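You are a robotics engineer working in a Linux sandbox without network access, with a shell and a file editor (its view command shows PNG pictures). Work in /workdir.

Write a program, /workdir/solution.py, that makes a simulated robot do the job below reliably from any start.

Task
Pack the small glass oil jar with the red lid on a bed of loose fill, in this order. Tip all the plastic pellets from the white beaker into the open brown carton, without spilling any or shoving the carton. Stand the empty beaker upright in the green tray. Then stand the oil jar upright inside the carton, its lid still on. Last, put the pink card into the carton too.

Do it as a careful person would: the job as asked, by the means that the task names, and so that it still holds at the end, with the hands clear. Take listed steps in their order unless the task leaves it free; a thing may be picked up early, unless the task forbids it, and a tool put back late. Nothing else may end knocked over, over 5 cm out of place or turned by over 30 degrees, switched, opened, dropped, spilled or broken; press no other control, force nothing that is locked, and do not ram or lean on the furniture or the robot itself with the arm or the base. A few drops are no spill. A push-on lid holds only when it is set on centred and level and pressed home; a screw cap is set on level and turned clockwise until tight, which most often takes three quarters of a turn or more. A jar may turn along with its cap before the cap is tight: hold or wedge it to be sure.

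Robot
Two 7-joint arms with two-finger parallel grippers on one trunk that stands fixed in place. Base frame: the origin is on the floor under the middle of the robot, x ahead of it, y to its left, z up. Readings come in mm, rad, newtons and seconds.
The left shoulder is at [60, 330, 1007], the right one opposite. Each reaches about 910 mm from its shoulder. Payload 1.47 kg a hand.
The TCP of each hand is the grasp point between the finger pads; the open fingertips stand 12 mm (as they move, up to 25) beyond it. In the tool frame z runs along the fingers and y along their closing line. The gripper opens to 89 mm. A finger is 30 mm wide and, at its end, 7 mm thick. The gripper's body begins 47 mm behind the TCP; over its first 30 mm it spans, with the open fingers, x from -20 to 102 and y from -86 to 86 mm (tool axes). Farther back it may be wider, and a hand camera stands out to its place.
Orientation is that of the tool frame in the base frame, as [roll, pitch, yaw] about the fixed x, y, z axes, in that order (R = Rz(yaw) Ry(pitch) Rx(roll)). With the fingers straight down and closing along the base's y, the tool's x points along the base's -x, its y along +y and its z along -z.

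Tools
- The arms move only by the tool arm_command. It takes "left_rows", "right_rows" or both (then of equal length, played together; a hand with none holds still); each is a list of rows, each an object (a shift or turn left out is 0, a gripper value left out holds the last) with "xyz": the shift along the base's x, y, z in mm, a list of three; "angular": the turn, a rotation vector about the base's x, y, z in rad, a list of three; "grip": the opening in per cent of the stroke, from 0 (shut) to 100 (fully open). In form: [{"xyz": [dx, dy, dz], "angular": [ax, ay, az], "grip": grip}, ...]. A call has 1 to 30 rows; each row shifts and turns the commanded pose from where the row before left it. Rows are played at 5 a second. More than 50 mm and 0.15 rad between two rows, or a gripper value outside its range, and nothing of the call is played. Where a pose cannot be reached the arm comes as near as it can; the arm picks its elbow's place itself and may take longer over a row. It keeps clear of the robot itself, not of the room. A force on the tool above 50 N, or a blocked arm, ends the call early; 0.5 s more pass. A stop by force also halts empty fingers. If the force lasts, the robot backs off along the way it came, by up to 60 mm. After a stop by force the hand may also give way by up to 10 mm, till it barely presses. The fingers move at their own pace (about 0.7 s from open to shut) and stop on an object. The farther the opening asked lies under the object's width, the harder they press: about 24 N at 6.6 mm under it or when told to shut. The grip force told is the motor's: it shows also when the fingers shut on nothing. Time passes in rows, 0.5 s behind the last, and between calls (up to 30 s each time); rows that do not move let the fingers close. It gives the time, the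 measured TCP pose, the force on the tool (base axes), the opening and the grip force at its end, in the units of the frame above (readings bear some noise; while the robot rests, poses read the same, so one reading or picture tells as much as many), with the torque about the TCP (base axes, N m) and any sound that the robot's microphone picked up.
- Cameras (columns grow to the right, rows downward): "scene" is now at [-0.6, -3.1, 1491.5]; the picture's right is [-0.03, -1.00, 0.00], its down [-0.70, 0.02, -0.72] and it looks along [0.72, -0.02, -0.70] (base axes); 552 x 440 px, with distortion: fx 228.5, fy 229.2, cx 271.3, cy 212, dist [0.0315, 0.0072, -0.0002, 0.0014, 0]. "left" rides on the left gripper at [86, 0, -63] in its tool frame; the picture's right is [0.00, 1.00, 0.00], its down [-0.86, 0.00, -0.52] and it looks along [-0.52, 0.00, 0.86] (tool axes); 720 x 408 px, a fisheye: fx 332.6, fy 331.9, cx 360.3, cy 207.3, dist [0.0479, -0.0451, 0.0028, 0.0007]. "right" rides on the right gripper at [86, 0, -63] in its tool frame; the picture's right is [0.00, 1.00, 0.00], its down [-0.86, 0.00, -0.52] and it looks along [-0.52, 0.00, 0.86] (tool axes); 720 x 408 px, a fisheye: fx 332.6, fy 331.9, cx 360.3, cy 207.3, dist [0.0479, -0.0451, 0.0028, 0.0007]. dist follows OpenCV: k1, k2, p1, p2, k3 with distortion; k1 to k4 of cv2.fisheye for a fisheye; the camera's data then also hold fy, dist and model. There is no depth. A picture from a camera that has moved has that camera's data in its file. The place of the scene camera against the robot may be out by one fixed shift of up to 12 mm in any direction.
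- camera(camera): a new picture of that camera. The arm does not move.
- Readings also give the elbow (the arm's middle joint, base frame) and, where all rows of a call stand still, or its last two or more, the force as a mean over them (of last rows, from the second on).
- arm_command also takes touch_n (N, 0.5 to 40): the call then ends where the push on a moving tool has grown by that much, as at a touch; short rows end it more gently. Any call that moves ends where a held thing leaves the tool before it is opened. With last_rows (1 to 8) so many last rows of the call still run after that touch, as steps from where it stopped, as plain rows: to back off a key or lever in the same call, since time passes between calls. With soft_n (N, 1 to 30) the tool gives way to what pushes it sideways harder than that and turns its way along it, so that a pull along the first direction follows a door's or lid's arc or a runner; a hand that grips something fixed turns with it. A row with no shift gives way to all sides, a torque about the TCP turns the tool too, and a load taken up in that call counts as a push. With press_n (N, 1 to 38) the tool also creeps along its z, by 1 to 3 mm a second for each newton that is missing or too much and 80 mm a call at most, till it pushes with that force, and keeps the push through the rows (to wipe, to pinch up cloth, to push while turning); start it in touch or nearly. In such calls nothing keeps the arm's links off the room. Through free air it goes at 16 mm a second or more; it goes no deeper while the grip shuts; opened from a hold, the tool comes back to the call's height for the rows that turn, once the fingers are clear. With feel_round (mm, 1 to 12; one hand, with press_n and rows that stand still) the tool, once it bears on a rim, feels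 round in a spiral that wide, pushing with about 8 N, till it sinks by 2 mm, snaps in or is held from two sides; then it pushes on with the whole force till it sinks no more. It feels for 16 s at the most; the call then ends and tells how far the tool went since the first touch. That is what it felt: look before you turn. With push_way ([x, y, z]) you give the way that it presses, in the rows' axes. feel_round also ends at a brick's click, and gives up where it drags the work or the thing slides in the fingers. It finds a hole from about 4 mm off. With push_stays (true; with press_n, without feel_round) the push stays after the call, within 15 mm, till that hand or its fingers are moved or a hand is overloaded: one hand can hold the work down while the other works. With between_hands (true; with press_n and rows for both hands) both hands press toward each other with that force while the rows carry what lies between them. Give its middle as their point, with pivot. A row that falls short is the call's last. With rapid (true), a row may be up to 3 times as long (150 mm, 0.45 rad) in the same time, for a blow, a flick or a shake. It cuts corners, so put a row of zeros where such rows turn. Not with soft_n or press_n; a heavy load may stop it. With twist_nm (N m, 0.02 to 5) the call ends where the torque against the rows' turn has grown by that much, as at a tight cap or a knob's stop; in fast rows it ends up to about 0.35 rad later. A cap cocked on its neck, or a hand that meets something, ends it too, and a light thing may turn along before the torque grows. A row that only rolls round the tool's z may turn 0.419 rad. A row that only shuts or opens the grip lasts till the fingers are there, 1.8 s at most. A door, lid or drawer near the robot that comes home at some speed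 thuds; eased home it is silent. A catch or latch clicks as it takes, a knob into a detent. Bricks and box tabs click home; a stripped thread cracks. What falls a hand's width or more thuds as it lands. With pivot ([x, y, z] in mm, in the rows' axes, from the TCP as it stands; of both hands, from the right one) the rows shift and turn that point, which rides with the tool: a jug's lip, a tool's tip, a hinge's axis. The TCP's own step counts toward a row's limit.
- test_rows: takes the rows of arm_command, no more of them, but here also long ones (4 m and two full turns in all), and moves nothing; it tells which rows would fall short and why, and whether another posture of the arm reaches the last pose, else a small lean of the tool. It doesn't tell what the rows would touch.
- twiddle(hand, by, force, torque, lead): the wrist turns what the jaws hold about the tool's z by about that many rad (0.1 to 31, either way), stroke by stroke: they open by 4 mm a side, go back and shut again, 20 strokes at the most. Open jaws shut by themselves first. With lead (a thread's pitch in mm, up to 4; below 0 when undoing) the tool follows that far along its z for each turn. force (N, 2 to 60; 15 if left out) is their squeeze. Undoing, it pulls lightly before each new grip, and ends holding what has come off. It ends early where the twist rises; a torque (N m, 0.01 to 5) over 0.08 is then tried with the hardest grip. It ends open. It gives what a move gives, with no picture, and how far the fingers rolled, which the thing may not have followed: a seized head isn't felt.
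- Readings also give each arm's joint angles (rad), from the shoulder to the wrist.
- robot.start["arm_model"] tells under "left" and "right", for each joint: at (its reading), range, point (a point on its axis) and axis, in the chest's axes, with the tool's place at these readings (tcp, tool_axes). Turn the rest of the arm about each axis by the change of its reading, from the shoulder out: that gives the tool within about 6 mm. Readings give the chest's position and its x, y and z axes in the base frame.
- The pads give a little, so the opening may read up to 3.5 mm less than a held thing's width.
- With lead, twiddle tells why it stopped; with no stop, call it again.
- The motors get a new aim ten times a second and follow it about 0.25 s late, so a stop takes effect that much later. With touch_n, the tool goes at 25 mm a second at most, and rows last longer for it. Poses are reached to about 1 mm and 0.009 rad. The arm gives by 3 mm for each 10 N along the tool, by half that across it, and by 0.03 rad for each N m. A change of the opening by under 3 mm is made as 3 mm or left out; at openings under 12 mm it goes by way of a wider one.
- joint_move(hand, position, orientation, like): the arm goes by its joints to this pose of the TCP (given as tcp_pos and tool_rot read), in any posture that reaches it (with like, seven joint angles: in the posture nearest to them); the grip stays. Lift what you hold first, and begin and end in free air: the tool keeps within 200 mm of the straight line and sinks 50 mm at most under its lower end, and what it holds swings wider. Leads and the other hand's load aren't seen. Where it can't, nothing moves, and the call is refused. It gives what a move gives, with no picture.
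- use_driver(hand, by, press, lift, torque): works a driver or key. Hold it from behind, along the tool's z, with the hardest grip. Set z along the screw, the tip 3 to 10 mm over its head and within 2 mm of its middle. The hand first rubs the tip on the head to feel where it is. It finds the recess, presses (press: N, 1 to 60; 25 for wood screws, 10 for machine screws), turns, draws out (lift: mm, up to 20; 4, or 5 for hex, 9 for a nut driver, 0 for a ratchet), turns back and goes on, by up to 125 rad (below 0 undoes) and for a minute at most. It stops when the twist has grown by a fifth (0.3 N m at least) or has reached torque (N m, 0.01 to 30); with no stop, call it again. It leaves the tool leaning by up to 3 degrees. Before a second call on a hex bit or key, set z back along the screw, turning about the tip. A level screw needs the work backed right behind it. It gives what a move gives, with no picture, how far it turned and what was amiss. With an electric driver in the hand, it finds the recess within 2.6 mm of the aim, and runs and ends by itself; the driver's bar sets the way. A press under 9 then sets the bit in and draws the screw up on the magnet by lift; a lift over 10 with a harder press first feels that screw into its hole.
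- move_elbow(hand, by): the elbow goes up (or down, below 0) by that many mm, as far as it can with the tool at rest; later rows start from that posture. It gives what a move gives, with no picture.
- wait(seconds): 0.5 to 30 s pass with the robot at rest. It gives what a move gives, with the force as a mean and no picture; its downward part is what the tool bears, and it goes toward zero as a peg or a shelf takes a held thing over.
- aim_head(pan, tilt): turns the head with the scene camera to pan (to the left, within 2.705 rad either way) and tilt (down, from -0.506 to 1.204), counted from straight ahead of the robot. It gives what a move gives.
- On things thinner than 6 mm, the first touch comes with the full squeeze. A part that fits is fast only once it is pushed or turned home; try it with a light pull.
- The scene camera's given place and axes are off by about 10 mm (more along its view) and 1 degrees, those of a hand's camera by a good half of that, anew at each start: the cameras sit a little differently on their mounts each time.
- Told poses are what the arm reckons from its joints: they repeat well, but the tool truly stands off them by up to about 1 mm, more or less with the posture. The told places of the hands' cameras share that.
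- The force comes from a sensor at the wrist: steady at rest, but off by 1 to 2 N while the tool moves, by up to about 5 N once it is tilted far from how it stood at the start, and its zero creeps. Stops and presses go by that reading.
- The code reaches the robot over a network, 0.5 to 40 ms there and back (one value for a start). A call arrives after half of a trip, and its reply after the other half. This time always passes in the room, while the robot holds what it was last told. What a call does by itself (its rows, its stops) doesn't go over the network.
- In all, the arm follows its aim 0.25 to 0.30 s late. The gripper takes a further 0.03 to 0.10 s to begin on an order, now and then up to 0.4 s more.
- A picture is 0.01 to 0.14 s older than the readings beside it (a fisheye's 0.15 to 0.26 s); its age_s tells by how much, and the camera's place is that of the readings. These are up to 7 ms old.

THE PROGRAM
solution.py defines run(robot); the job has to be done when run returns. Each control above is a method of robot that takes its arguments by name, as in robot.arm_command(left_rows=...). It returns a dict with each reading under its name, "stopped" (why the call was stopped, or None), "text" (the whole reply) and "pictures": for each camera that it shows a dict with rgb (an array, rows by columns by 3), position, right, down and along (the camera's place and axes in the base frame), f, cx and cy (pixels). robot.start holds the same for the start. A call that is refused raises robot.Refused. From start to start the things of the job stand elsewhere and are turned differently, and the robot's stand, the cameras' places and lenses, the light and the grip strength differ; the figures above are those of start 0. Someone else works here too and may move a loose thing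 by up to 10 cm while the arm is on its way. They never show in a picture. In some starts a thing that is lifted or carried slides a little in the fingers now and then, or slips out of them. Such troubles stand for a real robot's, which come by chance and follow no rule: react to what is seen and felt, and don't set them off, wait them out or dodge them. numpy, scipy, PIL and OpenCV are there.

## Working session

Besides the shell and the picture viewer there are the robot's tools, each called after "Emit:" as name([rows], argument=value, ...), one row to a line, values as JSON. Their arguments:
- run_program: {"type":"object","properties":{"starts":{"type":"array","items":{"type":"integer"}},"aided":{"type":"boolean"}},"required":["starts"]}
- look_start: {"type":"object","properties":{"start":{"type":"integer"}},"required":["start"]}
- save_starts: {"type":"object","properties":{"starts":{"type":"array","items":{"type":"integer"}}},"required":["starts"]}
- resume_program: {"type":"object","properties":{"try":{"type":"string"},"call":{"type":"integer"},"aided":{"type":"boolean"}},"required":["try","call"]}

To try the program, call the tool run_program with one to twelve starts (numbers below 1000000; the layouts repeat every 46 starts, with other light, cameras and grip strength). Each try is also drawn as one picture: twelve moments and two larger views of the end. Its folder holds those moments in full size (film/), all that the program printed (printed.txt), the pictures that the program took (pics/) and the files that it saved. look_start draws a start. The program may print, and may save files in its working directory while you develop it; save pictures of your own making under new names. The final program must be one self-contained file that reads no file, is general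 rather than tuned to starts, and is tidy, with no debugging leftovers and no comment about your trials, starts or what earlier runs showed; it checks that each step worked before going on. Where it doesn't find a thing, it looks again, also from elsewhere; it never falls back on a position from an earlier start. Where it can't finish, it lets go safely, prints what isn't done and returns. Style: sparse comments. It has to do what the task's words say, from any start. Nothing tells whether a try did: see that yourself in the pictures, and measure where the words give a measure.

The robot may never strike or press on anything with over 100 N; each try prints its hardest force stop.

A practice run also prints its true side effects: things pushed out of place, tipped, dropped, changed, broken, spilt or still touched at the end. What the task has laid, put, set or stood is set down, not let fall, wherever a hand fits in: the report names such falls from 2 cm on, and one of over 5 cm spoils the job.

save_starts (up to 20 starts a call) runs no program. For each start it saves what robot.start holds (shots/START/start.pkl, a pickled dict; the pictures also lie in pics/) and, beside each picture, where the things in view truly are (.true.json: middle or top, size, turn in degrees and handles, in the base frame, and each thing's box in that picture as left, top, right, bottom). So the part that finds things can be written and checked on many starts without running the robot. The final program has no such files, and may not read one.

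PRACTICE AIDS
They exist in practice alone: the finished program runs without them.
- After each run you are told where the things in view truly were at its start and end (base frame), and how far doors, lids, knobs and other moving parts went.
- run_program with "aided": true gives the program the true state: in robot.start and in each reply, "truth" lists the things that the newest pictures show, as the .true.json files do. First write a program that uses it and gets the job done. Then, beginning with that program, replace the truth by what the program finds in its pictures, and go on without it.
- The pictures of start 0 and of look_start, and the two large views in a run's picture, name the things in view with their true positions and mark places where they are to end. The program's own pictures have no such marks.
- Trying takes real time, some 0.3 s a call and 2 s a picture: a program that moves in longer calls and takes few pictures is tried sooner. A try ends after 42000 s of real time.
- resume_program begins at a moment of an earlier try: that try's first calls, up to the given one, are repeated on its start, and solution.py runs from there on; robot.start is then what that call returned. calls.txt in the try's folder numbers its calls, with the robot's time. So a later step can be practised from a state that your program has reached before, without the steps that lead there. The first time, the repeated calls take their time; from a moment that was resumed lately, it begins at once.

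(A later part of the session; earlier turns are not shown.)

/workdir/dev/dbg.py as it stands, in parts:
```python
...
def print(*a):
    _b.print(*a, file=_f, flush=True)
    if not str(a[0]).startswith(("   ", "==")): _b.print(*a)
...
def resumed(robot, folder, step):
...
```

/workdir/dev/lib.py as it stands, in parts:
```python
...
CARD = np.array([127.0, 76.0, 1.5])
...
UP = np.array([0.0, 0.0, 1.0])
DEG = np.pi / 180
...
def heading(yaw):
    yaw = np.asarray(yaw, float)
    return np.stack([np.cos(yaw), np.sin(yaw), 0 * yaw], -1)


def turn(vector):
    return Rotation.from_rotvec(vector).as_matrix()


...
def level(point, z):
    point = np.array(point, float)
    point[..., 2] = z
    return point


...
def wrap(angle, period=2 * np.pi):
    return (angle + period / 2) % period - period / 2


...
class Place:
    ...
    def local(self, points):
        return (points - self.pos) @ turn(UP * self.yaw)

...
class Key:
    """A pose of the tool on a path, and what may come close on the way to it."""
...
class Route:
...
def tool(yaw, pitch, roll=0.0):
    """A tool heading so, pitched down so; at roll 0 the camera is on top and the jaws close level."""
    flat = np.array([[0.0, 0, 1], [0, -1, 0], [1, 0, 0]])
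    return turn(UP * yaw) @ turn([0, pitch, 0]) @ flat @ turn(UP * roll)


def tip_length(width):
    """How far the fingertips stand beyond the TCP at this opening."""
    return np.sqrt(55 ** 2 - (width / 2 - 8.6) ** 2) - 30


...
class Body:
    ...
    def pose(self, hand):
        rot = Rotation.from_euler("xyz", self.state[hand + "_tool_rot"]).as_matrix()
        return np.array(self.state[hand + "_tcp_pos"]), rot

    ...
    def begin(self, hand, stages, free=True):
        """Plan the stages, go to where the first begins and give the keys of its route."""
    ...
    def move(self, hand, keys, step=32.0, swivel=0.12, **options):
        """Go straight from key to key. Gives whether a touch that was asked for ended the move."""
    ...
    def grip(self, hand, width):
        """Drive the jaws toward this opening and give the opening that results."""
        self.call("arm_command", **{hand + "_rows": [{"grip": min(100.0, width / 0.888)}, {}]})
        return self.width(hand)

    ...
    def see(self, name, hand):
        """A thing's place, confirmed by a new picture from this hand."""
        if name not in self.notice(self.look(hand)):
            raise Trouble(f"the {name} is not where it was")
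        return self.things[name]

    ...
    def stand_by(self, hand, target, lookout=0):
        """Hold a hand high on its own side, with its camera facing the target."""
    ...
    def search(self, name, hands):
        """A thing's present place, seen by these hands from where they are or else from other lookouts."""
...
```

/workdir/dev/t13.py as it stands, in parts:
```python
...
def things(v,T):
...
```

View /workdir/runs/044_start112/film.png

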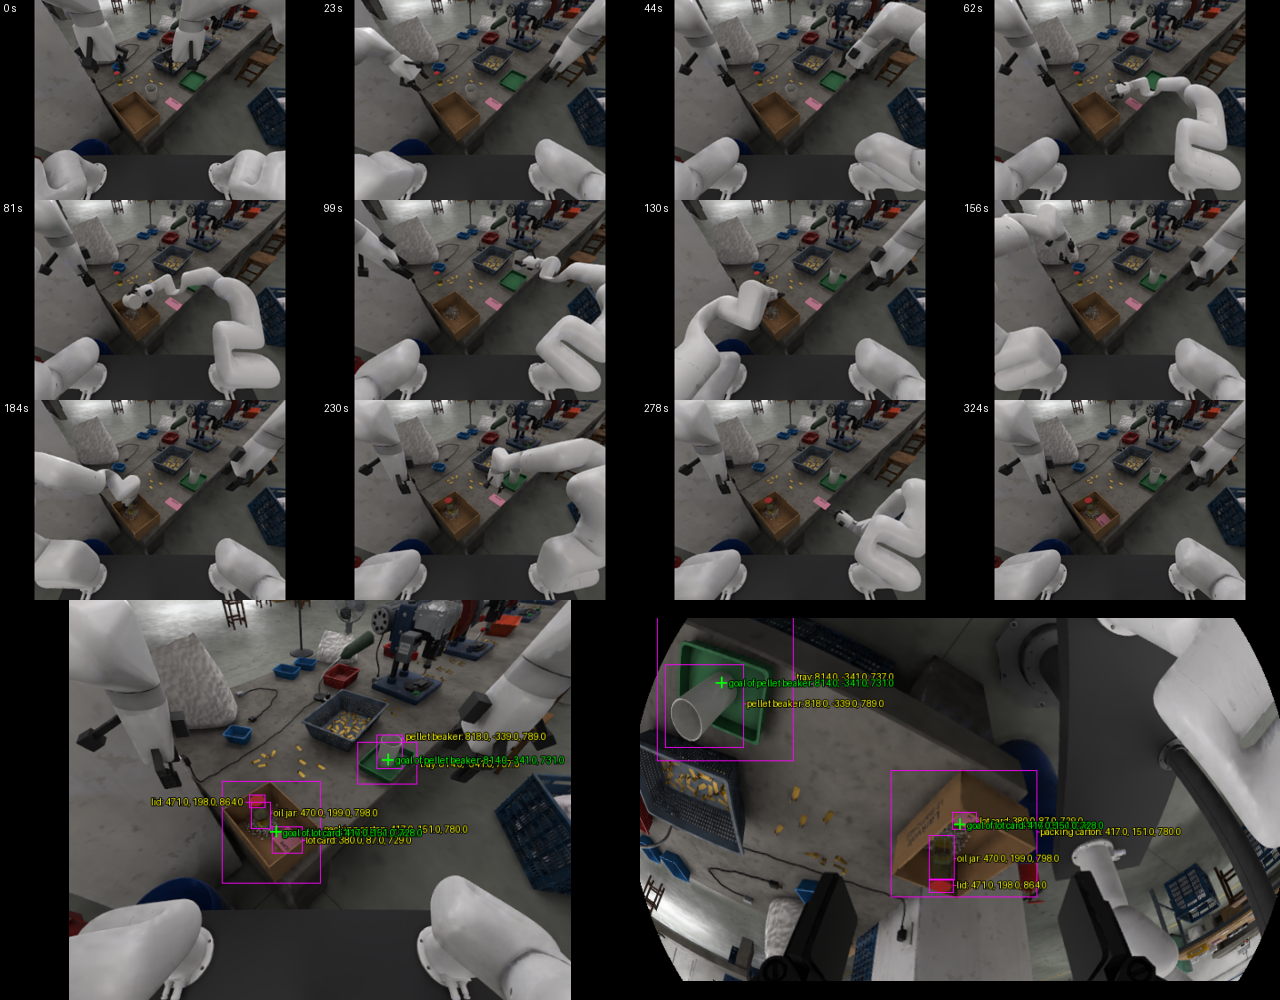

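```bash
cd /workdir; cp solution.py dev/sol_044.py; cp -r dev/src dev/src_v5; ls runs/044_start112 runs/044_start112/film; tail -30 runs/044_start112/calls.txt | cut -c1-260; cat dev/dbg.py
```

```text
runs/044_start112:
calls.txt
film
film.png
pics
printed.txt
solution.py

runs/044_start112/film:
00_0s.png
01_23s.png
02_44s.png
03_62s.png
04_81s.png
05_99s.png
06_130s.png
07_156s.png
08_184s.png
09_230s.png
10_278s.png
11_324s.png
147 267.8 s camera
148 269.6 s arm_command
149 274.7 s arm_command
150 275.7 s wait
151 275.7 s camera
152 278.4 s arm_command
153 281.8 s arm_command
154 283.1 s arm_command
155 284.2 s arm_command
156 287.0 s arm_command
157 293.9 s arm_command
158 295.0 s wait
159 295.0 s camera
160 297.6 s arm_command
161 303.2 s arm_command
162 304.3 s arm_command
163 307.4 s arm_command
164 310.6 s arm_command
165 312.1 s arm_command
166 314.1 s arm_command
167 315.1 s wait
168 315.1 s camera
169 316.9 s joint_move
170 318.5 s joint_move
171 320.1 s joint_move
172 321.8 s joint_move
173 322.8 s wait
174 322.8 s camera
175 324.0 s wait
176 324.0 s camera

# ---- debugging hooks (practice only)
import time as _t, builtins as _b
np.set_printoptions(precision=1, suppress=True, linewidth=200)
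_N = {'carton': 'packing carton', 'tray': 'tray', 'card': 'lot card', 'jar': 'oil jar', 'beaker': 'pellet beaker'}
_R = {v: k for k, v in _N.items()}
_notice, _begin, _call, _plan = Body.notice, Body.begin, Body.call, Arm.plan
_count = [0]; _last = {}
_f = open("dbg.txt", "w")
def print(*a):
    _b.print(*a, file=_f, flush=True)
    if not str(a[0]).startswith(("   ", "==")): _b.print(*a)
def _c(self, control, **a):
    try: r = _call(self, control, **a)
    finally: _count[0] += 1
    for x in r.get("truth") or []:
        n = _R.get(x["name"])
        if not n: continue
        c = np.array(x["centre"], float); tilt = x.get("tilt", 0)
        h = [k for k in OTHER if self.held[k] == n]
        if h:
            p, R = self.pose(h[0]); rel = (c - p) @ R; last = _last.get("in" + n)
            if last is None or norm(rel - last) > 2.5: print("   INHAND", _count[0], n, rel, "tilt", tilt, "tooltilt", round(float(np.arcsin(R[2, 2]) / DEG)), round(float(np.arcsin(R[2, 1]) / DEG)), "w", self.width(h[0])); _last["in" + n] = rel
        elif n in _last and (norm(c - _last[n][0]) > 2.5 or abs(tilt - _last[n][1]) > 2):
            print("   MOVED", _count[0], control, n, c - _last[n][0], "to", c, "tilt", tilt, "yaw", x.get("yaw"))
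        _last[n] = c, tilt
    if r.get("stopped"): print("   stop", _count[0], control, r["stopped"][:150].replace("the force on the tool changed by as much as was asked", "TOUCH").split("; the commanded")[0], [(r[h + "_force"], r[h + "_ft_torque"], r[h + "_tcp_pos"]) for h in OTHER if h + "_rows" in a])
    extra = [l for l in r["text"].split("\n") if any(w in l.lower() for w in ("sound", "heard", "thud", "microph"))]
    if extra: print("   text", _count[0], extra)
    if control == "arm_command" and any("grip" in row for k in a if k.endswith("_rows") for row in a[k]):
        h = "left" if "left_rows" in a else "right"
        print("   grip", _count[0], h, r[h + "_gripper_width"], r[h + "_grasp_force"], r[h + "_force"], r[h + "_tcp_pos"])
    return r
def _n(self, view, *a, **k):
    t = _t.process_time(); seen = _notice(self, view, *a, **k)
    T = {x['name']: x for x in self.state.get("truth", []) or []}
    out = []
    for n in seen:
        p = self.things[n]; tr = T.get(_N[n])
        out.append(f"{n} {(p.pos - tr['centre'])[:2]}" + (f" tilt{tr['tilt']}" if tr.get('tilt') else "") if tr else f"{n} {p.pos[:2]}")
    print(f"   look {_count[0]} t={self.state['t']:.0f} from {view.pos.round()}", *out)
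    return seen
def _p(self, stages, room, now, free, rng):
    t = _t.process_time(); b = _plan(self, stages, room, now, free, rng)
    print("   plan", [len(s) for s in stages], None if not b else (round(float(b[0]), 2), "direct" if b[1] is None else b[1].round(1).tolist()), f"({_t.process_time() - t:.1f}s)")
    return b
Body.notice, Body.call, Arm.plan = _n, _c, _p
import pickle as _pk
_persist = Job.persist
def _ps(self, step, what):
    _pk.dump((_count[0], {k: ({n: (p.pos, p.yaw, p.doubt) for n, p in v.items()} if k == "things" else (v.pos, v.yaw) if k in ("bench", "jar_seat") and v else v) for k, v in self.__dict__.items() if k in ("things", "bench", "mounts", "finger_shots", "white", "poured", "bed", "jar_grasp", "held", "jar_seat", "jar_home")}), open(f"state_{step.__name__}.pkl", "wb"))
    print("   step", step.__name__, "at call", _count[0])
    return _persist(self, step, what)
Job.persist = _ps
_call2 = Body.call
def _j(self, control, **a):
    q0 = self.posture(a["hand"]) if control == "joint_move" else None
    r = _call2(self, control, **a)
    if control == "joint_move":
        d = self.posture(a["hand"]) - a["like"]
        if abs(d).max() > 0.15: print("   JM", _count[0], a["hand"], "from", q0.round(2).tolist(), "like", np.round(a["like"], 2).tolist(), "got", self.posture(a["hand"]).round(2).tolist())
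    return r
Body.call = _j
def resumed(robot, folder, step):
    n, d = _pk.load(open(f"/workdir/runs/{folder}/state_{step}.pkl", "rb"))
    class R:
        start = dict(robot.start, pictures=_pk.load(open("/workdir/shots/0/start.pkl", "rb"))["pictures"])
    job = Job(R); job.robot = robot; _count[0] = n
    for k, v in d.items():
        setattr(job, k, {n: Place(*p) for n, p in v.items()} if k == "things" else Place(*v) if k in ("bench", "jar_seat") and v else v)
    return job

def _wrap(name, show):
    f = globals()[name]
    def g(*a, **k):
        r = f(*a, **k); print("   " + name, show(r)); return r
    globals()[name] = g
_wrap("find_edge", lambda r: r and (round(r.yaw / DEG, 2), round(float(r.pos @ heading(r.yaw + np.pi / 2).round(0) / 2 ** 0.5), 1)))
_wrap("lid_sag", lambda r: r)
_wrap("find_fallen_jar", lambda r: r)
_pinch, _lower = Job.pinch_card, Job.lower
def _pc(self, p):
    print("   pinch", [float(k) for k in p.kind], round(p.draw), p.far, round(p.cost, 2), "card", self.bench.local(self.things["card"].pos)); return _pinch(self, p)
def _lo(self, hand, z, force):
    _lower(self, hand, z, force); print("   rise", self.held[hand], round(self.aims[hand][0][2] - z, 1))
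Job.pinch_card, Job.lower = _pc, _lo
_rel = Job.release
def _re(self, hand, opening, keys):
    print("   release", self.held[hand], [(k.pos.round().tolist(), round(float(np.arcsin(-k.rot[2, 2]) / DEG))) for k in keys]); return _rel(self, hand, opening, keys)
Job.release = _re
```

```bash
cd /workdir/dev; cat t20.py; ls; grep -h "pinch \[\|release card" ../runs/0{33,34,35,36,37,40}_*/dbg.txt 2>/dev/null | cut -c1-200 | head -80
```

```text
from fake import *
import sys,time
np.set_printoptions(precision=1,suppress=True,linewidth=200)
log=[]
_b=Body.begin
def begin(self,hand,stages,free=True):
    t=time.time();best=self.plan(hand,stages,free)
    if not best:raise Trouble('no way '+str([len(s) for s in stages])+sys._getframe(1).f_code.co_name)
    keys=best[3][0].keys;a=self.arms[hand];room=self.room(hand)
    q=(self.posture(hand) if best[1] is None else best[1])[None];gap=99
    for k in keys:
        p,R,_,_=a.links(q);n=8
        for i in range(1,n+1):
            q,_=a.solve(q,p+(k.pos-p)*i/n,turn(turn_between(R,k.rot)*i/n)@R,3);gap=min(gap,a.gaps(q,k,room).min())
    if len(keys)>1:log.append(f'{best[0]:.1f}/{gap:.0f}'+('' if best[1] is None else 'j'))
    if best[1] is None:self.move(hand,keys[:1])
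    elif not self.transfer(hand,best[1],keys[0]):log.append('NOSWING');return begin(self,hand,stages,free)
    return keys
Body.begin=begin
def one(s,shake=0):
    j=setup(s);log.clear();R,L='right','left';rng=np.random.default_rng(s+shake);t=time.time()
    try:
        j.stand_by(R,j.bench.world([400,200,0]));j.stand_by(L,j.bench.world([200,250,0]))
        log.append('grasp');k=j.begin(R,[j.beaker_grasps(),j.pours(),j.beaker_stands()]);j.move(R,k[1:]);j.held[R]='beaker'
        log.append('pour');k=j.begin(R,[j.pours(),j.beaker_stands()],False);j.move(R,k[1:])
        tilt=k[3].rot@k[0].rot.T@UP;c=j.things['carton'];bed=c.local(k[3].pos+tilt*(58+POUR_THROW));j.bed=level(bed,13)
        j.stand_by(L,j.things['tray'].pos)
        log.append('stand');k=j.begin(R,[j.beaker_stands()]);j.move(R,k[1:]);j.held[R]=None;j.things['beaker']=Place(level(k[1].pos,724))
        j.stand_by(R,c.pos)
        log.append('jar');k=j.begin(L,j.jar_stages());j.move(L,k[1:]);j.held[L]='jar';log.append(str(np.array(j.jar_grasp)/DEG))
        k=j.begin(L,[j.jar_stands(*j.jar_grasp)],False);j.move(L,k[1:]);j.held[L]=None;j.things['jar']=Place(c.world(j.bed))
        j.stand_by(L,c.pos)
        if shake:
            while True:
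                c0=j.things['card'];c=Place(c0.pos+heading(rng.uniform(0,7))*rng.uniform(50,100),c0.yaw);pts=c.world(grid(Place(np.zeros(3)),np.linspace(-63,63,9),np.linspace(-38,38,7)).reshape(-1,3))
                if j.bench.local(c.pos)[1]>15 and j.bench.local(c.pos)[0]>40 and box(j.things['carton'],CARTON)(pts).min()>8 and box(j.things['tray'],TRAY)(pts).min()>8 and j.room(R)['basket'](pts).min()>8:break
            j.things['card']=c;c=j.things['carton']
        log.append('slide');j.grip(R,0);c0=j.things['card'];k=j.begin(R,[j.choose_slide()]);j.move(R,k[1:]);c1=Place(c0.pos+level(k[-2].pos-k[2].pos,0)+6*heading(45*DEG),c0.yaw)
        log.append(f'{j.bench.local(c0.pos)[:2].round()}>{j.bench.local(c1.pos)[0]:.0f} th{wrap(c0.yaw-j.bench.yaw,np.pi)/DEG:.0f} lean{np.arccos(min(1,-k[0].rot[2,2]))/DEG:.0f}')
        p=j.choose_pinch(c1);log.append(f'pinch{p.kind[0]:.0f},{p.kind[2]},{p.kind[3]} dr{p.draw:.0f}');k=j.begin(R,[[p]]);j.move(R,k[1:]);j.grip(R,0);j.held[R]='card'
        log.append('lay');j.robot.trail=[];t1=j.robot.t;k=j.begin(R,[j.card_lays(p)]);log.append(f'out{max([0]+[j.room(R)["bench"](level(x,0)) for x in j.robot.trail]):.0f} {j.robot.t-t1:.0f}s');j.move(R,k[1:]);log.append(f'h{(k[1].rot@turn([0,-p.kind[3]*DEG,0]))[2,2]*-p.kind[0]:.0f}>{k[2].pos[2]-724-4-24:.0f}')
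    except Trouble as e:log.append('FAIL '+str(e))
    print(s,*log,f'{j.robot.t:.0f}s cpu {time.time()-t:.0f}',flush=True)
if __name__=='__main__':
    for s in eval(sys.argv[1]):one(s,int(sys.argv[2]) if len(sys.argv)>2 else 0)
a.txt
b.txt
base.py
bench_truth.pkl
build.sh
cam.py
dbg.py
e1.py
e2.py
e3.py
e4.py
e5.py
e6.py
ed.py
fake.py
fing.pkl
kin.py
lay.py
lib.py
m0.png
m1.png
m2.png
m3.png
mont.py
o.png
off
pic.py
sol_039.py
sol_044.py
src
src_v1
src_v2
src_v3
src_v4
src_v5
sum.sh
t1.py
t10.py
t11.py
t12.py
t13.py
t14.py
t15.py
t16.py
t17.py
t18.py
t19.py
t2.py
t20.py
t21.py
t22.py
t23.py
t24.py
t25.py
t26.py
t27.py
t28.py
t29.py
t3.py
t30.py
t31.py
t32.py
t33.py
t34.py
t35.py
t36.py
t37.py
t4.py
t5.py
t6.py
t7.py
t8.py
t9.py
v.py
x1.py
x10.py
x11.py
x12.py
x13.py
x14.py
x15.py
x2.py
x3.py
x4.py
x5.py
x6.py
x7.py
x8.py
x9.py
   pinch [76.0, 127.0, -90.0, 0.0] 14 [39.5 -0.  70.2] 2.28 card [329.1  15.8   0. ]
   release card [([462.0, 90.0, 789.0], 67), ([434.0, 117.0, 794.0], 74), ([434.0, 117.0, 994.0], 74)]
   pinch [127.0, 76.0, -90.0, 30.0] 0 [-51.4  -0.  110.3] 2.93 card [308.1  21.8   0. ]
   release card [([537.0, 202.0, 831.0], 50), ([502.0, 171.0, 828.0], 74), ([502.0, 171.0, 1028.0], 74)]
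   pinch [127.0, 76.0, 90.0, 0.0] 0 [ 14.    0.  120.3] 2.44 card [355.2  16.5   0. ]
   release card [([453.0, -16.0, 830.0], 62), ([509.0, -1.0, 810.0], 74), ([509.0, -1.0, 1010.0], 74)]
   pinch [127.0, 76.0, -90.0, 30.0] 3 [-51.4  -0.  110.3] 3.04 card [272.8  24.4   0. ]
   release card [([413.0, 119.0, 831.0], 50), ([384.0, 156.0, 828.0], 74), ([384.0, 156.0, 1028.0], 74)]
```

```bash
cd /workdir/dev; export OMP_NUM_THREADS=1 OPENBLAS_NUM_THREADS=1; (timeout 560 python t20.py "range(0,46,2)" > a.txt &) ; timeout 560 python t20.py "range(1,46,2)" > b.txt; sleep 5; cat a.txt b.txt | sort -n | sed 's/grasp.*slide/slide/' | cut -c1-200
```

```text
0 slide 0.1/38 [451.  38.]>451 th4 lean0 pinch76,90,0 dr15 2.9/32j lay 1.7/12 out0 6s h70>42 101s cpu 16
1 slide 0.3/25 [308.  65.]>350 th-90 lean0 pinch127,-90,15 dr0 3.3/39j lay 2.6/14j out0 6s h112>76 102s cpu 23
2 slide 0.1/53 [397.  92.]>397 th8 lean0 pinch76,90,0 dr14 2.9/32j lay 1.7/12 out0 5s h70>42 110s cpu 17
3 slide 0.1/38 [343.  41.]>475 th-24 lean0 pinch76,-90,0 dr8 2.8/33j lay 2.0/12j out0 7s h70>42 105s cpu 20
4 slide 0.1/52 [532.  97.]>532 th78 lean0 pinch127,90,0 dr0 3.2/35j lay 2.4/14 out0 5s h112>76 108s cpu 21
5 slide 0.1/39 [443.  68.]>443 th43 lean0 pinch76,90,15 dr4 3.6/32j lay 2.8/5j out13 4s h70>26 103s cpu 19
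6 slide 0.2/24 [353.  70.]>500 th73 lean0 pinch127,-90,0 dr0 2.7/40j lay 2.0/15j out0 6s h112>58 104s cpu 26
7 slide 0.1/47 [438.  59.]>400 th29 lean0 pinch76,90,0 dr7 2.9/30j lay 1.9/12 out0 6s h70>42 100s cpu 20
8 slide 0.1/36 [280.  70.]>400 th60 lean0 pinch127,-90,30 dr0 3.5/38j lay 2.7/14j out0 6s h112>76 108s cpu 21
9 slide 0.1/42 [408.  58.]>408 th-62 lean0 pinch127,-90,0 dr10 2.1/33 lay 1.6/16 out0 6s h112>58 104s cpu 25
10 slide 0.1/39 [332.  44.]>332 th0 lean0 pinch76,-90,0 dr16 2.9/31j lay 2.0/12j out0 6s h70>42 103s cpu 20
11 slide 0.1/35 [308.  65.]>375 th-90 lean0 pinch127,90,0 dr0 3.0/39j lay 2.1/19j out0 5s h112>76 101s cpu 19
12 slide 0.1/48 [410.  66.]>410 th20 lean0 pinch76,90,0 dr10 2.8/33j lay 1.7/12 out0 6s h70>42 103s cpu 16
13 slide 0.1/43 [374.  86.]>400 th-6 lean0 pinch76,-90,0 dr15 3.0/32j lay 2.5/9j out0 6s h70>42 100s cpu 21
14 slide 0.1/40 [354.  49.]>354 th82 lean0 pinch127,-90,0 dr0 2.7/40j lay 1.7/16 out0 6s h112>58 104s cpu 19
15 slide 0.1/42 [352.  61.]>400 th62 lean0 pinch127,-90,15 dr0 3.5/38j lay 2.7/13j out0 6s h112>76 110s cpu 21
16 slide 0.1/42 [438.  49.]>438 th20 lean0 pinch76,90,0 dr10 2.8/33j lay 2.1/12j out0 4s h70>42 101s cpu 19
17 slide 0.1/39 [355.  59.]>355 th-42 lean0 pinch127,90,30 dr5 3.0/33 lay 2.3/14 out0 4s h112>76 99s cpu 20
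18 slide 0.1/46 [434.  58.]>434 th21 lean0 pinch76,90,0 dr9 3.0/33j lay 1.9/12 out0 5s h70>42 100s cpu 16
19 slide 0.2/36 [273. 159.]>273 th-85 lean0 pinch127,-90,30 dr0 3.3/36j lay 2.6/14j out0 5s h112>76 102s cpu 22
20 slide 0.1/42 [369.  61.]>369 th-87 lean0 pinch127,90,0 dr0 3.2/40j lay 2.2/17 out0 6s h112>76 102s cpu 20
21 slide 0.1/39 [432.  68.]>432 th-53 lean0 pinch127,-90,0 dr19 2.8/32 lay 2.6/14j out30 5s h112>76 104s cpu 25
22 slide 0.2/53 [392. 215.]>392 th-3 lean0 pinch76,-90,0 dr16 2.9/31j lay 2.1/12j out0 8s h70>42 106s cpu 20
23 slide 0.4/52 [307.  65.]>350 th-90 lean22 pinch127,-90,15 dr0 2.5/39 lay 2.6/14j out0 6s h112>76 95s cpu 27
24 slide 0.1/46 [247.  51.]>500 th-30 lean0 pinch76,-90,0 dr7 2.6/28j lay 2.0/12j out0 7s h70>42 105s cpu 22
25 slide 0.1/43 [408.  50.]>408 th26 lean0 pinch76,90,0 dr8 2.8/33j lay 1.9/12j out0 4s h70>42 99s cpu 18
26 slide 0.1/41 [359.  73.]>359 th-90 lean0 pinch127,-90,30 dr0 3.2/38j lay 2.6/14j out60 6s h112>76 100s cpu 21
27 slide 0.1/36 [250.  63.]>350 th75 lean0 pinch127,-90,30 dr0 3.3/40j lay 2.6/14j out49 7s h112>76 92s cpu 24
28 slide 0.1/60 [342. 151.]>342 th-83 lean0 pinch127,-90,30 dr0 2.5/35 lay 2.6/14j out0 5s h112>76 91s cpu 24
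29 slide 0.4/35 [367. 245.]>425 th10 lean22 pinch76,90,0 dr13 3.0/33j lay 1.7/12 out0 6s h70>42 105s cpu 26
30 slide 0.1/40 [354.  67.]>354 th-4 lean0 pinch76,-90,0 dr15 2.9/32j lay 2.0/12j out0 6s h70>42 104s cpu 17
31 slide 0.1/42 [342.  90.]>342 th79 lean0 pinch127,-90,30 dr0 3.2/40j lay 2.6/14j out44 6s h112>76 102s cpu 21
32 slide 0.1/44 [367.  68.]>400 th88 lean0 pinch127,-90,0 dr0 2.7/32j lay 1.9/16j out0 4s h112>58 105s cpu 20
33 slide 0.2/31 [308.  65.]>375 th-90 lean0 pinch127,-90,0 dr0 3.0/39j lay 2.0/17 out0 6s h112>76 101s cpu 19
34 slide 0.1/35 [265.  32.]>300 th12 lean0 pinch76,90,0 dr12 3.4/33j lay 2.0/12j out0 4s h70>42 108s cpu 19
35 slide 0.1/36 [335. 119.]>335 th83 lean0 pinch127,-90,15 dr0 3.3/40j lay 2.6/14j out0 7s h112>76 104s cpu 20
36 slide 0.1/43 [431.  48.]>431 th18 lean0 pinch76,90,0 dr10 2.3/33 lay 1.9/12 out0 4s h70>42 99s cpu 15
37 slide 0.1/45 [349.  44.]>349 th15 lean0 pinch76,90,0 dr11 2.9/33j lay 1.7/12 out0 6s h70>42 101s cpu 16
38 slide 0.1/43 [430.  39.]>475 th-23 lean0 pinch76,-90,0 dr9 2.8/33j lay 2.0/12j out46 6s h70>42 102s cpu 17
39 slide 0.1/42 [471.  98.]>471 th6 lean0 pinch76,90,0 dr15 2.7/32j lay 1.9/12 out0 4s h70>42 100s cpu 19
40 slide 0.2/23 [151.  82.]>300 th11 lean0 pinch76,90,0 dr13 2.9/33j lay 2.0/12j out0 5s h70>42 105s cpu 18
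41 slide 0.1/28 [156.  38.]>275 th20 lean0 pinch76,90,15 dr7 3.9/26j lay 2.8/5j out0 5s h70>26 114s cpu 18
42 slide 0.2/31 [308.  65.]>425 th-90 lean0 pinch127,90,0 dr0 2.7/39j lay 1.8/19 out0 4s h112>76 102s cpu 19
43 slide 0.1/39 [412.  56.]>412 th10 lean0 pinch76,90,0 dr13 2.6/33j lay 1.8/12 out0 4s h70>42 102s cpu 14
44 slide 0.1/41 [308.  65.]>308 th-90 lean0 pinch127,-90,30 dr0 3.3/38j lay 2.6/14j out40 6s h112>76 103s cpu 20
45 slide 0.6/34 [368. 246.]>400 th9 lean22 pinch76,90,0 dr13 2.9/33j lay 2.1/12j out0 7s h70>42 105s cpu 24
```

```bash
cd /workdir/dev; cmp ../solution.py sol_044.py && echo same; ls ../runs | tail -40 | tr '\n' ' '; echo; ls ../runs/*/state_pack_card.pkl | tail -20; cat x15.py; cat ed.py; cat build.sh sum.sh; grep -H "pinch \[\|step pack_card" ../runs/0{37,40}_*/dbg.txt | cut -c1-160
```

```text
same
037_start18 037_start2 037_start33 037_start41 037_start45 037_start7 038_start0 038_start1 038_start3 039_start100 039_start101 039_start102 039_start103 039_start104 039_start105 039_start106 039_start107 039_start108 039_start109 039_start110 039_start111 040_start102 040_start103 040_start106 040_start111 041_start111 042_start106 043_start103 044_start112 044_start113 044_start114 044_start115 044_start116 044_start117 044_start118 044_start119 044_start120 044_start121 044_start122 044_start123 
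../runs/036_start13/state_pack_card.pkl
../runs/036_start27/state_pack_card.pkl
../runs/036_start33/state_pack_card.pkl
../runs/036_start39/state_pack_card.pkl
../runs/036_start4/state_pack_card.pkl
../runs/036_start41/state_pack_card.pkl
../runs/036_start45/state_pack_card.pkl
../runs/037_start13/state_pack_card.pkl
../runs/037_start15/state_pack_card.pkl
../runs/037_start18/state_pack_card.pkl
../runs/037_start2/state_pack_card.pkl
../runs/037_start33/state_pack_card.pkl
../runs/037_start41/state_pack_card.pkl
../runs/037_start45/state_pack_card.pkl
../runs/037_start7/state_pack_card.pkl
../runs/038_start3/state_pack_card.pkl
../runs/040_start102/state_pack_card.pkl
../runs/040_start103/state_pack_card.pkl
../runs/040_start106/state_pack_card.pkl
../runs/040_start111/state_pack_card.pkl

def run(robot):
    job = resumed(robot, "040_start103", "pack_card")
    h = "right"
    def rep(tag):
        r = job.state
        _b.print(tag, job.pose(h)[0], r["right_force"], [(t["centre"], t.get("tilt")) for t in r.get("truth") or [] if t["name"] in ("lot card",)])
    rep("start")
    pos, rot = job.pose(h)
    square = rot @ turn([0, -30 * DEG, 0]); yaw = np.arctan2(square[1, 2], square[0, 2])
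    steep = tool(yaw, 85 * DEG, -90 * DEG) @ turn([0, 15 * DEG, 0])
    clear = np.array([502.0, 171.0, 828.0])
    job.grip(h, 22); rep("open")
    n = 12
    for i in range(1, n + 1):
        job.move(h, [Key(pos + (clear - pos) * i / n, turn(turn_between(rot, steep) * i / n) @ rot)], step=4, swivel=0.04); rep(i)
    for i in range(4):
        job.shift(h, UP * 5, step=4); rep("up")
    job.shift(h, UP * 150)
def sub(f,a,b,n=1):
    s=open(f).read(); assert s.count(a)>=1,(f,a); assert n==0 or s.count(a)==n,(f,a,s.count(a)); open(f,'w').write(s.replace(a,b))
def span(f,a,b,new):
    s=open(f).read(); i=s.index(a); j=s.index(b,i); open(f,'w').write(s[:i]+new+s[j:])
H='src/a_head.py';V='src/b_vision.py';P='src/c_plan.py';B='src/d_body.py';J='src/e_job.py'
#!/bin/bash
cd /workdir/dev; cat src/[a-y]_*.py > lib.py
if [ -n "$1" ]; then cat lib.py "$@" > ../solution.py; else cp lib.py ../solution.py; fi
#!/bin/bash
# summary of a try
for d in /workdir/runs/$1_start*; do echo "--- $(basename $d)"; grep -E "${2:-MOVED|INHAND|rise|bed|pink|^[a-z]|   card|text|JM|pinch|side|stop}" $d/dbg.txt | grep -v "TOUCH" | cut -c1-${3:-150}; done
../runs/037_start13/dbg.txt:   step pack_card at call 100
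../runs/037_start15/dbg.txt:   step pack_card at call 98
../runs/037_start18/dbg.txt:   step pack_card at call 100
../runs/037_start2/dbg.txt:   step pack_card at call 100
../runs/037_start33/dbg.txt:   step pack_card at call 102
../runs/037_start41/dbg.txt:   step pack_card at call 98
../runs/037_start45/dbg.txt:   step pack_card at call 100
../runs/037_start7/dbg.txt:   step pack_card at call 161
../runs/040_start102/dbg.txt:   step pack_card at call 99
../runs/040_start102/dbg.txt:   pinch [76.0, 127.0, -90.0, 0.0] 14 [39.5 -0.  70.2] 2.28 card [329.1  15.8   0. ]
../runs/040_start103/dbg.txt:   step pack_card at call 99
../runs/040_start103/dbg.txt:   pinch [127.0, 76.0, -90.0, 30.0] 0 [-51.4  -0.  110.3] 2.93 card [308.1  21.8   0. ]
../runs/040_start106/dbg.txt:   step pack_card at call 101
../runs/040_start106/dbg.txt:   pinch [127.0, 76.0, 90.0, 0.0] 0 [ 14.    0.  120.3] 2.44 card [355.2  16.5   0. ]
../runs/040_start111/dbg.txt:   step pack_card at call 101
../runs/040_start111/dbg.txt:   pinch [127.0, 76.0, -90.0, 30.0] 3 [-51.4  -0.  110.3] 3.04 card [272.8  24.4   0. ]
```

```bash
cd /workdir/dev; cat fake.py
```

```text
"""Kinematic stand-in: perfect sight, no physics."""
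import lib;from lib import *;import cam
N={'carton':'packing carton','tray':'tray','card':'lot card','jar':'oil jar','beaker':'pellet beaker'}
class FakeRobot:
    class Refused(Exception):pass
    def __init__(s,n):
        s.start=cam.start(n);s.arms={h:Arm(s.start,h) for h in OTHER};s.q={h:np.array(s.start[h+'_joint angles']) for h in OTHER};s.w={h:88.8 for h in OTHER};s.t=0;s.trail=[]
    def reply(s,**k):
        r=dict(stopped=None,text='',t=s.t);r.update(k)
        for h in OTHER:
            p,R,_,_=s.arms[h].links(s.q[h][None]);r[h+'_tcp_pos']=p[0];r[h+'_tool_rot']=Rotation.from_matrix(R[0]).as_euler('xyz');r[h+'_joint angles']=s.q[h];r[h+'_gripper_width']=s.w[h]
        s.trail.append(r['right_tcp_pos'])
        return r
    def wait(s,seconds):s.t+=seconds;return s.reply()
    def joint_move(s,hand,position,orientation,like):
        s.t+=abs(s.q[hand]-like).max()/.75+.5;s.q[hand]=np.array(like);return s.reply()
    def arm_command(s,left_rows=None,right_rows=None,**k):
        h='left' if left_rows else 'right';a=s.arms[h];p,R,_,_=a.links(s.q[h][None])
        for row in left_rows or right_rows:
            if 'grip' in row:s.w[h]=row['grip']*.888
            p=p+row.get('xyz',np.zeros(3));R=turn(row.get('angular',np.zeros(3)))@R
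            s.q[h]=a.solve(s.q[h][None],p,R,3)[0][0];s.t+=.2
        s.t+=.5
        return s.reply()
def setup(n):
    r=FakeRobot(n);j=Job(r);T=cam.truth(n);j.leeway=float(__import__('os').environ.get('LEE',12))
    b=find_bench(View(r.start['pictures']['scene']));ax,ay=heading(-45*DEG),heading(45*DEG)
    y=round((b.world([300,0,0])@ay+10-35)/50)*50+35;x=round((b.world([0,250,0])@ax+20-13)/50)*50+13
    for t in cam.alltruth(n):
        if t['name']=='brass contact' and abs(t['yaw']+142)<1.5:d=np.array(t['centre'])-(742,64,727);x=113+d@ax;y=235+d@ay
    import pickle;BT=pickle.load(open('bench_truth.pkl','rb'));BT.update({15:(113,285),12:(164,235),0:(112,235)});u,v=BT[n%46];x,y=round((u-112)/50)*50+112,round((v-235)/50)*50+235
    j.bench=Place(level(x*ax+y*ay,720),-45*DEG)
    j.things={k:Place(level(T[v]['centre'],720),0. if k in('jar','beaker') else T[v]['yaw']*DEG,3.) for k,v in N.items()}
    return j
```

```bash
cd /workdir/dev; cat > x16.py <<'EOF'

def run(robot):
    job = resumed(robot, "040_start106", "pack_card")
    h = "right"
    def card():
        t = [t for t in job.state.get("truth") or [] if t["name"] == "lot card"]
        return t and (job.bench.local(np.array(t[0]["centre"], float))[:2], round(wrap(t[0]["yaw"] * DEG - job.bench.yaw, np.pi) / DEG, 1), t[0].get("tilt"))
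    def rep(tag):
        _b.print(tag, job.bench.local(job.pose(h)[0]), job.state["right_force"], job.state["right_ft_torque"], job.width(h), card())
    job.stand_by("left", job.things["carton"].pos)
    job.search("card", ["right", "left"])
    sign = -1
    for width, press, shift in ((0, 2.5, 40), (40, 2.5, 0), (70, 2.5, 0), (70, 1.0, 0), (56, 2.5, -30), (70, 4.0, 0)):
        job.grip(h, width)
        c = job.things["card"]
        routes = []
        for flip in (0, np.pi):
            yaw = c.yaw + np.pi / 2 + flip
            pos = c.pos + UP * (CARD[2] + tip_length(width))
            end = pos + shift * heading(job.bench.yaw + np.pi / 2)
            r0, r1 = tool(yaw, 90 * DEG), tool(yaw + sign * 70 * DEG, 90 * DEG)
            routes.append(Route([Key(pos + UP * 100, r0, width), Key(pos, r0, width, skip=("bench",)), Key(end, r1, width, skip=("bench",)), Key(end + UP * 100, r1, width, skip=("bench",))]))
        keys = job.begin(h, [routes])
        job.see("card", h)
        job.move(h, [replace(keys[1], pos=keys[1].pos + UP * 8)], step=12)
        rep(f"--- w{width} p{press}")
        job.shift(h, -UP * 16, step=1.2, touch_n=3); rep("touch")
        job.shift(h, -UP * press, step=1); rep("press")
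        z = job.aims[h][0][2]
        for part in (0.5, 1):
            job.move(h, [Key(level(keys[1].pos + (keys[2].pos - keys[1].pos) * part, z), turn(UP * sign * 70 * DEG * part) @ keys[1].rot)], step=5, swivel=0.06); rep(f"turn {sign * 70 * part}")
        job.shift(h, UP * 15, step=5); job.shift(h, UP * 100)
        job.search("card", ["right", "left"]); rep("after")
        sign = -sign
EOF
./build.sh dbg.py x16.py; grep -n "" ../runs/040_start106/calls.txt | sed -n 99,104p
```

```text
99:99 169.8 s arm_command
100:100 170.8 s wait
101:101 170.8 s camera
102:102 174.6 s arm_command
103:103 175.6 s wait
104:104 175.6 s camera
```

Emit:
resume_program(try="040_start106", call=101, aided=true)

```text
start 106: the program crashed; ended at 290 s after 77 calls; force stops 0; side effects: lot card is still touched; picture: runs/045_start106/film.png
truly, at the start (base frame, mm): pellet beaker middle [718.0, -117.0, 785.0], turned -5.0 degrees; packing carton middle [491.0, 39.0, 780.0], turned 22.0 degrees; tray middle [816.0, -322.0, 737.0], turned -53.0 degrees; oil jar middle [752.0, 328.0, 782.0], turned -52.0 degrees; lot card middle [566.0, -164.0, 721.0], turned 37.0 degrees
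truly, at the end (base frame, mm): pellet beaker middle [822.0, -320.0, 789.0], turned -31.0 degrees; packing carton middle [491.0, 39.0, 780.0], turned 22.0 degrees; tray middle [816.0, -322.0, 737.0], turned -53.0 degrees; oil jar middle [548.0, 66.0, 798.0], turned -50.0 degrees; lot card middle [575.0, -157.0, 721.0], turned 26.0 degrees; lid middle [549.0, 66.0, 864.0], turned -50.0 degrees; brass contact middle [827.0, -63.0, 727.0], turned -134.0 degrees; brass contact middle [778.0, 28.0, 727.0], turned -142.0 degrees; brass contact middle [863.0, 28.0, 727.0], turned -135.0 degrees; brass contact middle [1005.0, -185.0, 731.0], turned 29.0 degrees; brass contact middle [1017.0, -153.0, 731.0], turned -168.0 degrees; brass contact middle [969.0, 50.0, 727.0], turned -149.0 degrees
, 0.4, 0.2] [-0.05, 0.06, 0.0] 69.9 (array([354.8,  69.4]), np.float64(73.2), 0)
touch [356.   70.2  21.3] [0.0, 0.1, 0.5] [0.01, 0.03, 0.0] 69.9 (array([354.8,  69.4]), np.float64(74.3), 0)
press [356.1  70.4  21.2] [0.0, 0.2, 1.9] [-0.01, 0.04, 0.01] 69.9 (array([354.8,  69.4]), np.float64(74.3), 0)
turn 35.0 [355.   71.6  21.1] [0.5, 0.1, 2.8] [-0.02, 0.07, -0.06] 70.5 (array([354.8,  69.4]), np.float64(75.2), 0)
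turn 70 [355.2  71.4  21. ] [0.4, -0.1, 3.1] [-0.01, 0.04, -0.05] 70.5 (array([355.5,  68.7]), np.float64(78.2), 0)
after [355.2  71.4 135.1] [0.2, 0.4, -0.1] [-0.05, 0.05, 0.0] 69.9 (array([355.5,  68.7]), np.float64(78.2), 0)
--- w56 p2.5 [353.3  68.2  31.2] [0.1, 0.2, 0.1] [-0.02, 0.03, 0.0] 56.1 (array([355.5,  68.7]), np.float64(78.2), 0)
touch [354.   69.3  24.6] [0.1, 0.2, 0.4] [-0.03, 0.04, 0.0] 56.1 (array([355.5,  68.7]), np.float64(78.2), 0)
press [353.7  68.7  24.2] [-0.9, -0.5, 3.8] [-0.02, 0.07, -0.01] 56.4 (array([355.5,  68.7]), np.float64(78.2), 0)
turn -35.0 [354.3  52.9  24.4] [1.8, 1.1, 3.1] [0.03, 0.11, 0.0] 56.1 (array([354.1,  64.5]), np.float64(75.2), 0)
turn -70 [355.1  37.6  24. ] [1.1, 0.2, 4.3] [-0.03, 0.08, -0.01] 56.4 (array([356.2,  61. ]), np.float64(71.2), 0)
after [354.6  36.2 136.8] [0.4, 0.3, -0.3] [-0.04, 0.07, 0.0] 56.1 (array([355.5,  60.3]), np.float64(71.2), 0)
--- w70 p4.0 [355.9  59.1  27.6] [0.2, 0.3, -0.3] [-0.04, 0.05, 0.01] 69.9 (array([355.5,  60.3]), np.float64(71.2), 0)
touch [356.3  59.8  21.4] [0.0, 0.2, 0.3] [0.0, 0.04, 0.01] 69.9 (array([355.5,  60.3]), np.float64(71.2), 0)
press [356.3  59.8  20.8] [-2.2, -0.6, 7.0] [-0.06, 0.22, 0.0] 71.1 (array([355.5,  60.3]), np.float64(71.2), 0)
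Traceback (most recent call last):
  File "solution.py", line 1668, in run
    job.move(h, [Key(level(keys[1].pos + (keys[2].pos - keys[1].pos) * part, z), turn(UP * sign * 70 * DEG * part) @ keys[1].rot)], step=5, swivel=0.06); rep(f"turn {sign * 70 * part}")
    ~~~~~~~~^^^^^^^^^^^^^^^^^^^^^^^^^^^^^^^^^^^^^^^^^^^^^^^^^^^^^^^^^^^^^^^^^^^^^^^^^^^^^^^^^^^^^^^^^^^^^^^^^^^^^^^^^^^^^^^^^^^^^^^^^^^^^^^^^^^^^^^^^^^^
  File "solution.py", line 745, in move
    raise Trouble(stopped)
<run_path>.Trouble: stopped in row 3 (right hand): the held thing left the tool; the commanded pose is now the measured one
```

```bash
cd /workdir/runs/045_start106; cut -c1-200 printed.txt | sed 's/np.float64//; s/array//' | head -50
```

```text
--- w0 p2.5 [354.6  48.4  34.2] [0.3, 0.5, 0.0] [-0.06, 0.05, 0.01] 0.0 (([354.1,  48.9]), (82.2), 0)
touch [354.7  48.2  27. ] [0.1, 0.2, 0.2] [-0.02, 0.04, 0.01] 0.0 (([354.1,  48.9]), (82.2), 0)
press [354.7  48.4  26.8] [-1.6, -0.4, 4.1] [-0.03, 0.08, 0.01] 0.0 (([354.1,  48.9]), (82.2), 0)
turn -35.0 [354.4  68.8  26.9] [-1.1, -1.5, 4.7] [-0.04, 0.05, 0.04] 0.0 (([353.4,  61. ]), (79.2), 0)
turn -70 [354.6  88.7  26.8] [-0.8, -0.9, 3.9] [-0.08, 0.09, 0.01] 0.0 (([354.,  73.]), (75.2), 0)
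after [354.3  89.3 139.5] [0.3, 0.3, -0.3] [-0.03, 0.06, 0.0] 0.0 (([353.3,  73.7]), (75.2), 0)
--- w40 p2.5 [355.2  75.7  33.1] [0.3, 0.3, -0.5] [-0.03, 0.05, 0.0] 39.9 (([353.3,  73.7]), (75.2), 0)
touch [355.1  76.2  26.7] [0.4, 0.2, -0.1] [-0.01, 0.07, 0.01] 39.9 (([353.3,  73.7]), (75.2), 0)
press [354.8  75.9  26.5] [-1.1, -0.2, 3.4] [-0.04, 0.07, 0.01] 39.9 (([353.3,  73.7]), (75.2), 0)
turn 35.0 [355.2  74.4  26.6] [-0.4, 1.2, 4.1] [-0.01, 0.07, -0.04] 39.9 (([357.6,  72.3]), (77.2), 0)
turn 70 [354.5  74.2  26.6] [-0.3, 1.2, 4.6] [-0.02, 0.07, -0.05] 39.9 (([357.6,  72.3]), (78.2), 0)
after [354.6  74.  139. ] [0.0, 0.3, -0.2] [-0.03, 0.02, 0.0] 39.9 (([358.3,  71.6]), (78.2), 0)
--- w70 p2.5 [357.3  70.7  28.3] [-0.1, -0.1, -0.4] [0.03, 0.0, 0.0] 69.9 (([358.3,  71.6]), (78.2), 0)
touch [357.4  71.   21.2] [0.2, 0.3, 0.4] [-0.03, 0.05, 0.0] 69.9 (([358.3,  71.6]), (78.2), 0)
press [357.5  71.2  21. ] [-1.2, -0.2, 3.9] [-0.05, 0.09, -0.01] 70.5 (([358.3,  71.6]), (78.2), 0)
turn -35.0 [357.4  71.6  21. ] [1.3, 1.0, 3.8] [-0.02, 0.02, 0.03] 70.5 (([356.2,  72.3]), (75.2), 0)
turn -70 [357.2  71.6  21.1] [0.9, 1.3, 3.5] [0.0, -0.01, 0.05] 70.5 (([355.4,  71.6]), (74.3), 0)
after [357.2  70.4 133.6] [0.1, 0.3, -0.3] [-0.03, 0.02, 0.0] 69.9 (([354.8,  69.4]), (73.2), 0)
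--- w70 p1.0 [356.4  70.7  28.1] [0.3, 0.4, 0.2] [-0.05, 0.06, 0.0] 69.9 (([354.8,  69.4]), (73.2), 0)
touch [356.   70.2  21.3] [0.0, 0.1, 0.5] [0.01, 0.03, 0.0] 69.9 (([354.8,  69.4]), (74.3), 0)
press [356.1  70.4  21.2] [0.0, 0.2, 1.9] [-0.01, 0.04, 0.01] 69.9 (([354.8,  69.4]), (74.3), 0)
turn 35.0 [355.   71.6  21.1] [0.5, 0.1, 2.8] [-0.02, 0.07, -0.06] 70.5 (([354.8,  69.4]), (75.2), 0)
turn 70 [355.2  71.4  21. ] [0.4, -0.1, 3.1] [-0.01, 0.04, -0.05] 70.5 (([355.5,  68.7]), (78.2), 0)
after [355.2  71.4 135.1] [0.2, 0.4, -0.1] [-0.05, 0.05, 0.0] 69.9 (([355.5,  68.7]), (78.2), 0)
--- w56 p2.5 [353.3  68.2  31.2] [0.1, 0.2, 0.1] [-0.02, 0.03, 0.0] 56.1 (([355.5,  68.7]), (78.2), 0)
touch [354.   69.3  24.6] [0.1, 0.2, 0.4] [-0.03, 0.04, 0.0] 56.1 (([355.5,  68.7]), (78.2), 0)
press [353.7  68.7  24.2] [-0.9, -0.5, 3.8] [-0.02, 0.07, -0.01] 56.4 (([355.5,  68.7]), (78.2), 0)
turn -35.0 [354.3  52.9  24.4] [1.8, 1.1, 3.1] [0.03, 0.11, 0.0] 56.1 (([354.1,  64.5]), (75.2), 0)
turn -70 [355.1  37.6  24. ] [1.1, 0.2, 4.3] [-0.03, 0.08, -0.01] 56.4 (([356.2,  61. ]), (71.2), 0)
after [354.6  36.2 136.8] [0.4, 0.3, -0.3] [-0.04, 0.07, 0.0] 56.1 (([355.5,  60.3]), (71.2), 0)
--- w70 p4.0 [355.9  59.1  27.6] [0.2, 0.3, -0.3] [-0.04, 0.05, 0.01] 69.9 (([355.5,  60.3]), (71.2), 0)
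touch [356.3  59.8  21.4] [0.0, 0.2, 0.3] [0.0, 0.04, 0.01] 69.9 (([355.5,  60.3]), (71.2), 0)
press [356.3  59.8  20.8] [-2.2, -0.6, 7.0] [-0.06, 0.22, 0.0] 71.1 (([355.5,  60.3]), (71.2), 0)
Traceback (most recent call last):
  File "solution.py", line 1668, in run
    job.move(h, [Key(level(keys[1].pos + (keys[2].pos - keys[1].pos) * part, z), turn(UP * sign * 70 * DEG * part) @ keys[1].rot)], step=5, swivel=0.06); rep(f"turn {sign * 70 * part}")
    ~~~~~~~~^^^^^^^^^^^^^^^^^^^^^^^^^^^^^^^^^^^^^^^^^^^^^^^^^^^^^^^^^^^^^^^^^^^^^^^^^^^^^^^^^^^^^^^^^^^^^^^^^^^^^^^^^^^^^^^^^^^^^^^^^^^^^^^^^^^^^^^^^^^^
  File "solution.py", line 745, in move
    raise Trouble(stopped)
<run_path>.Trouble: stopped in row 3 (right hand): the held thing left the tool; the commanded pose is now the measured one
```

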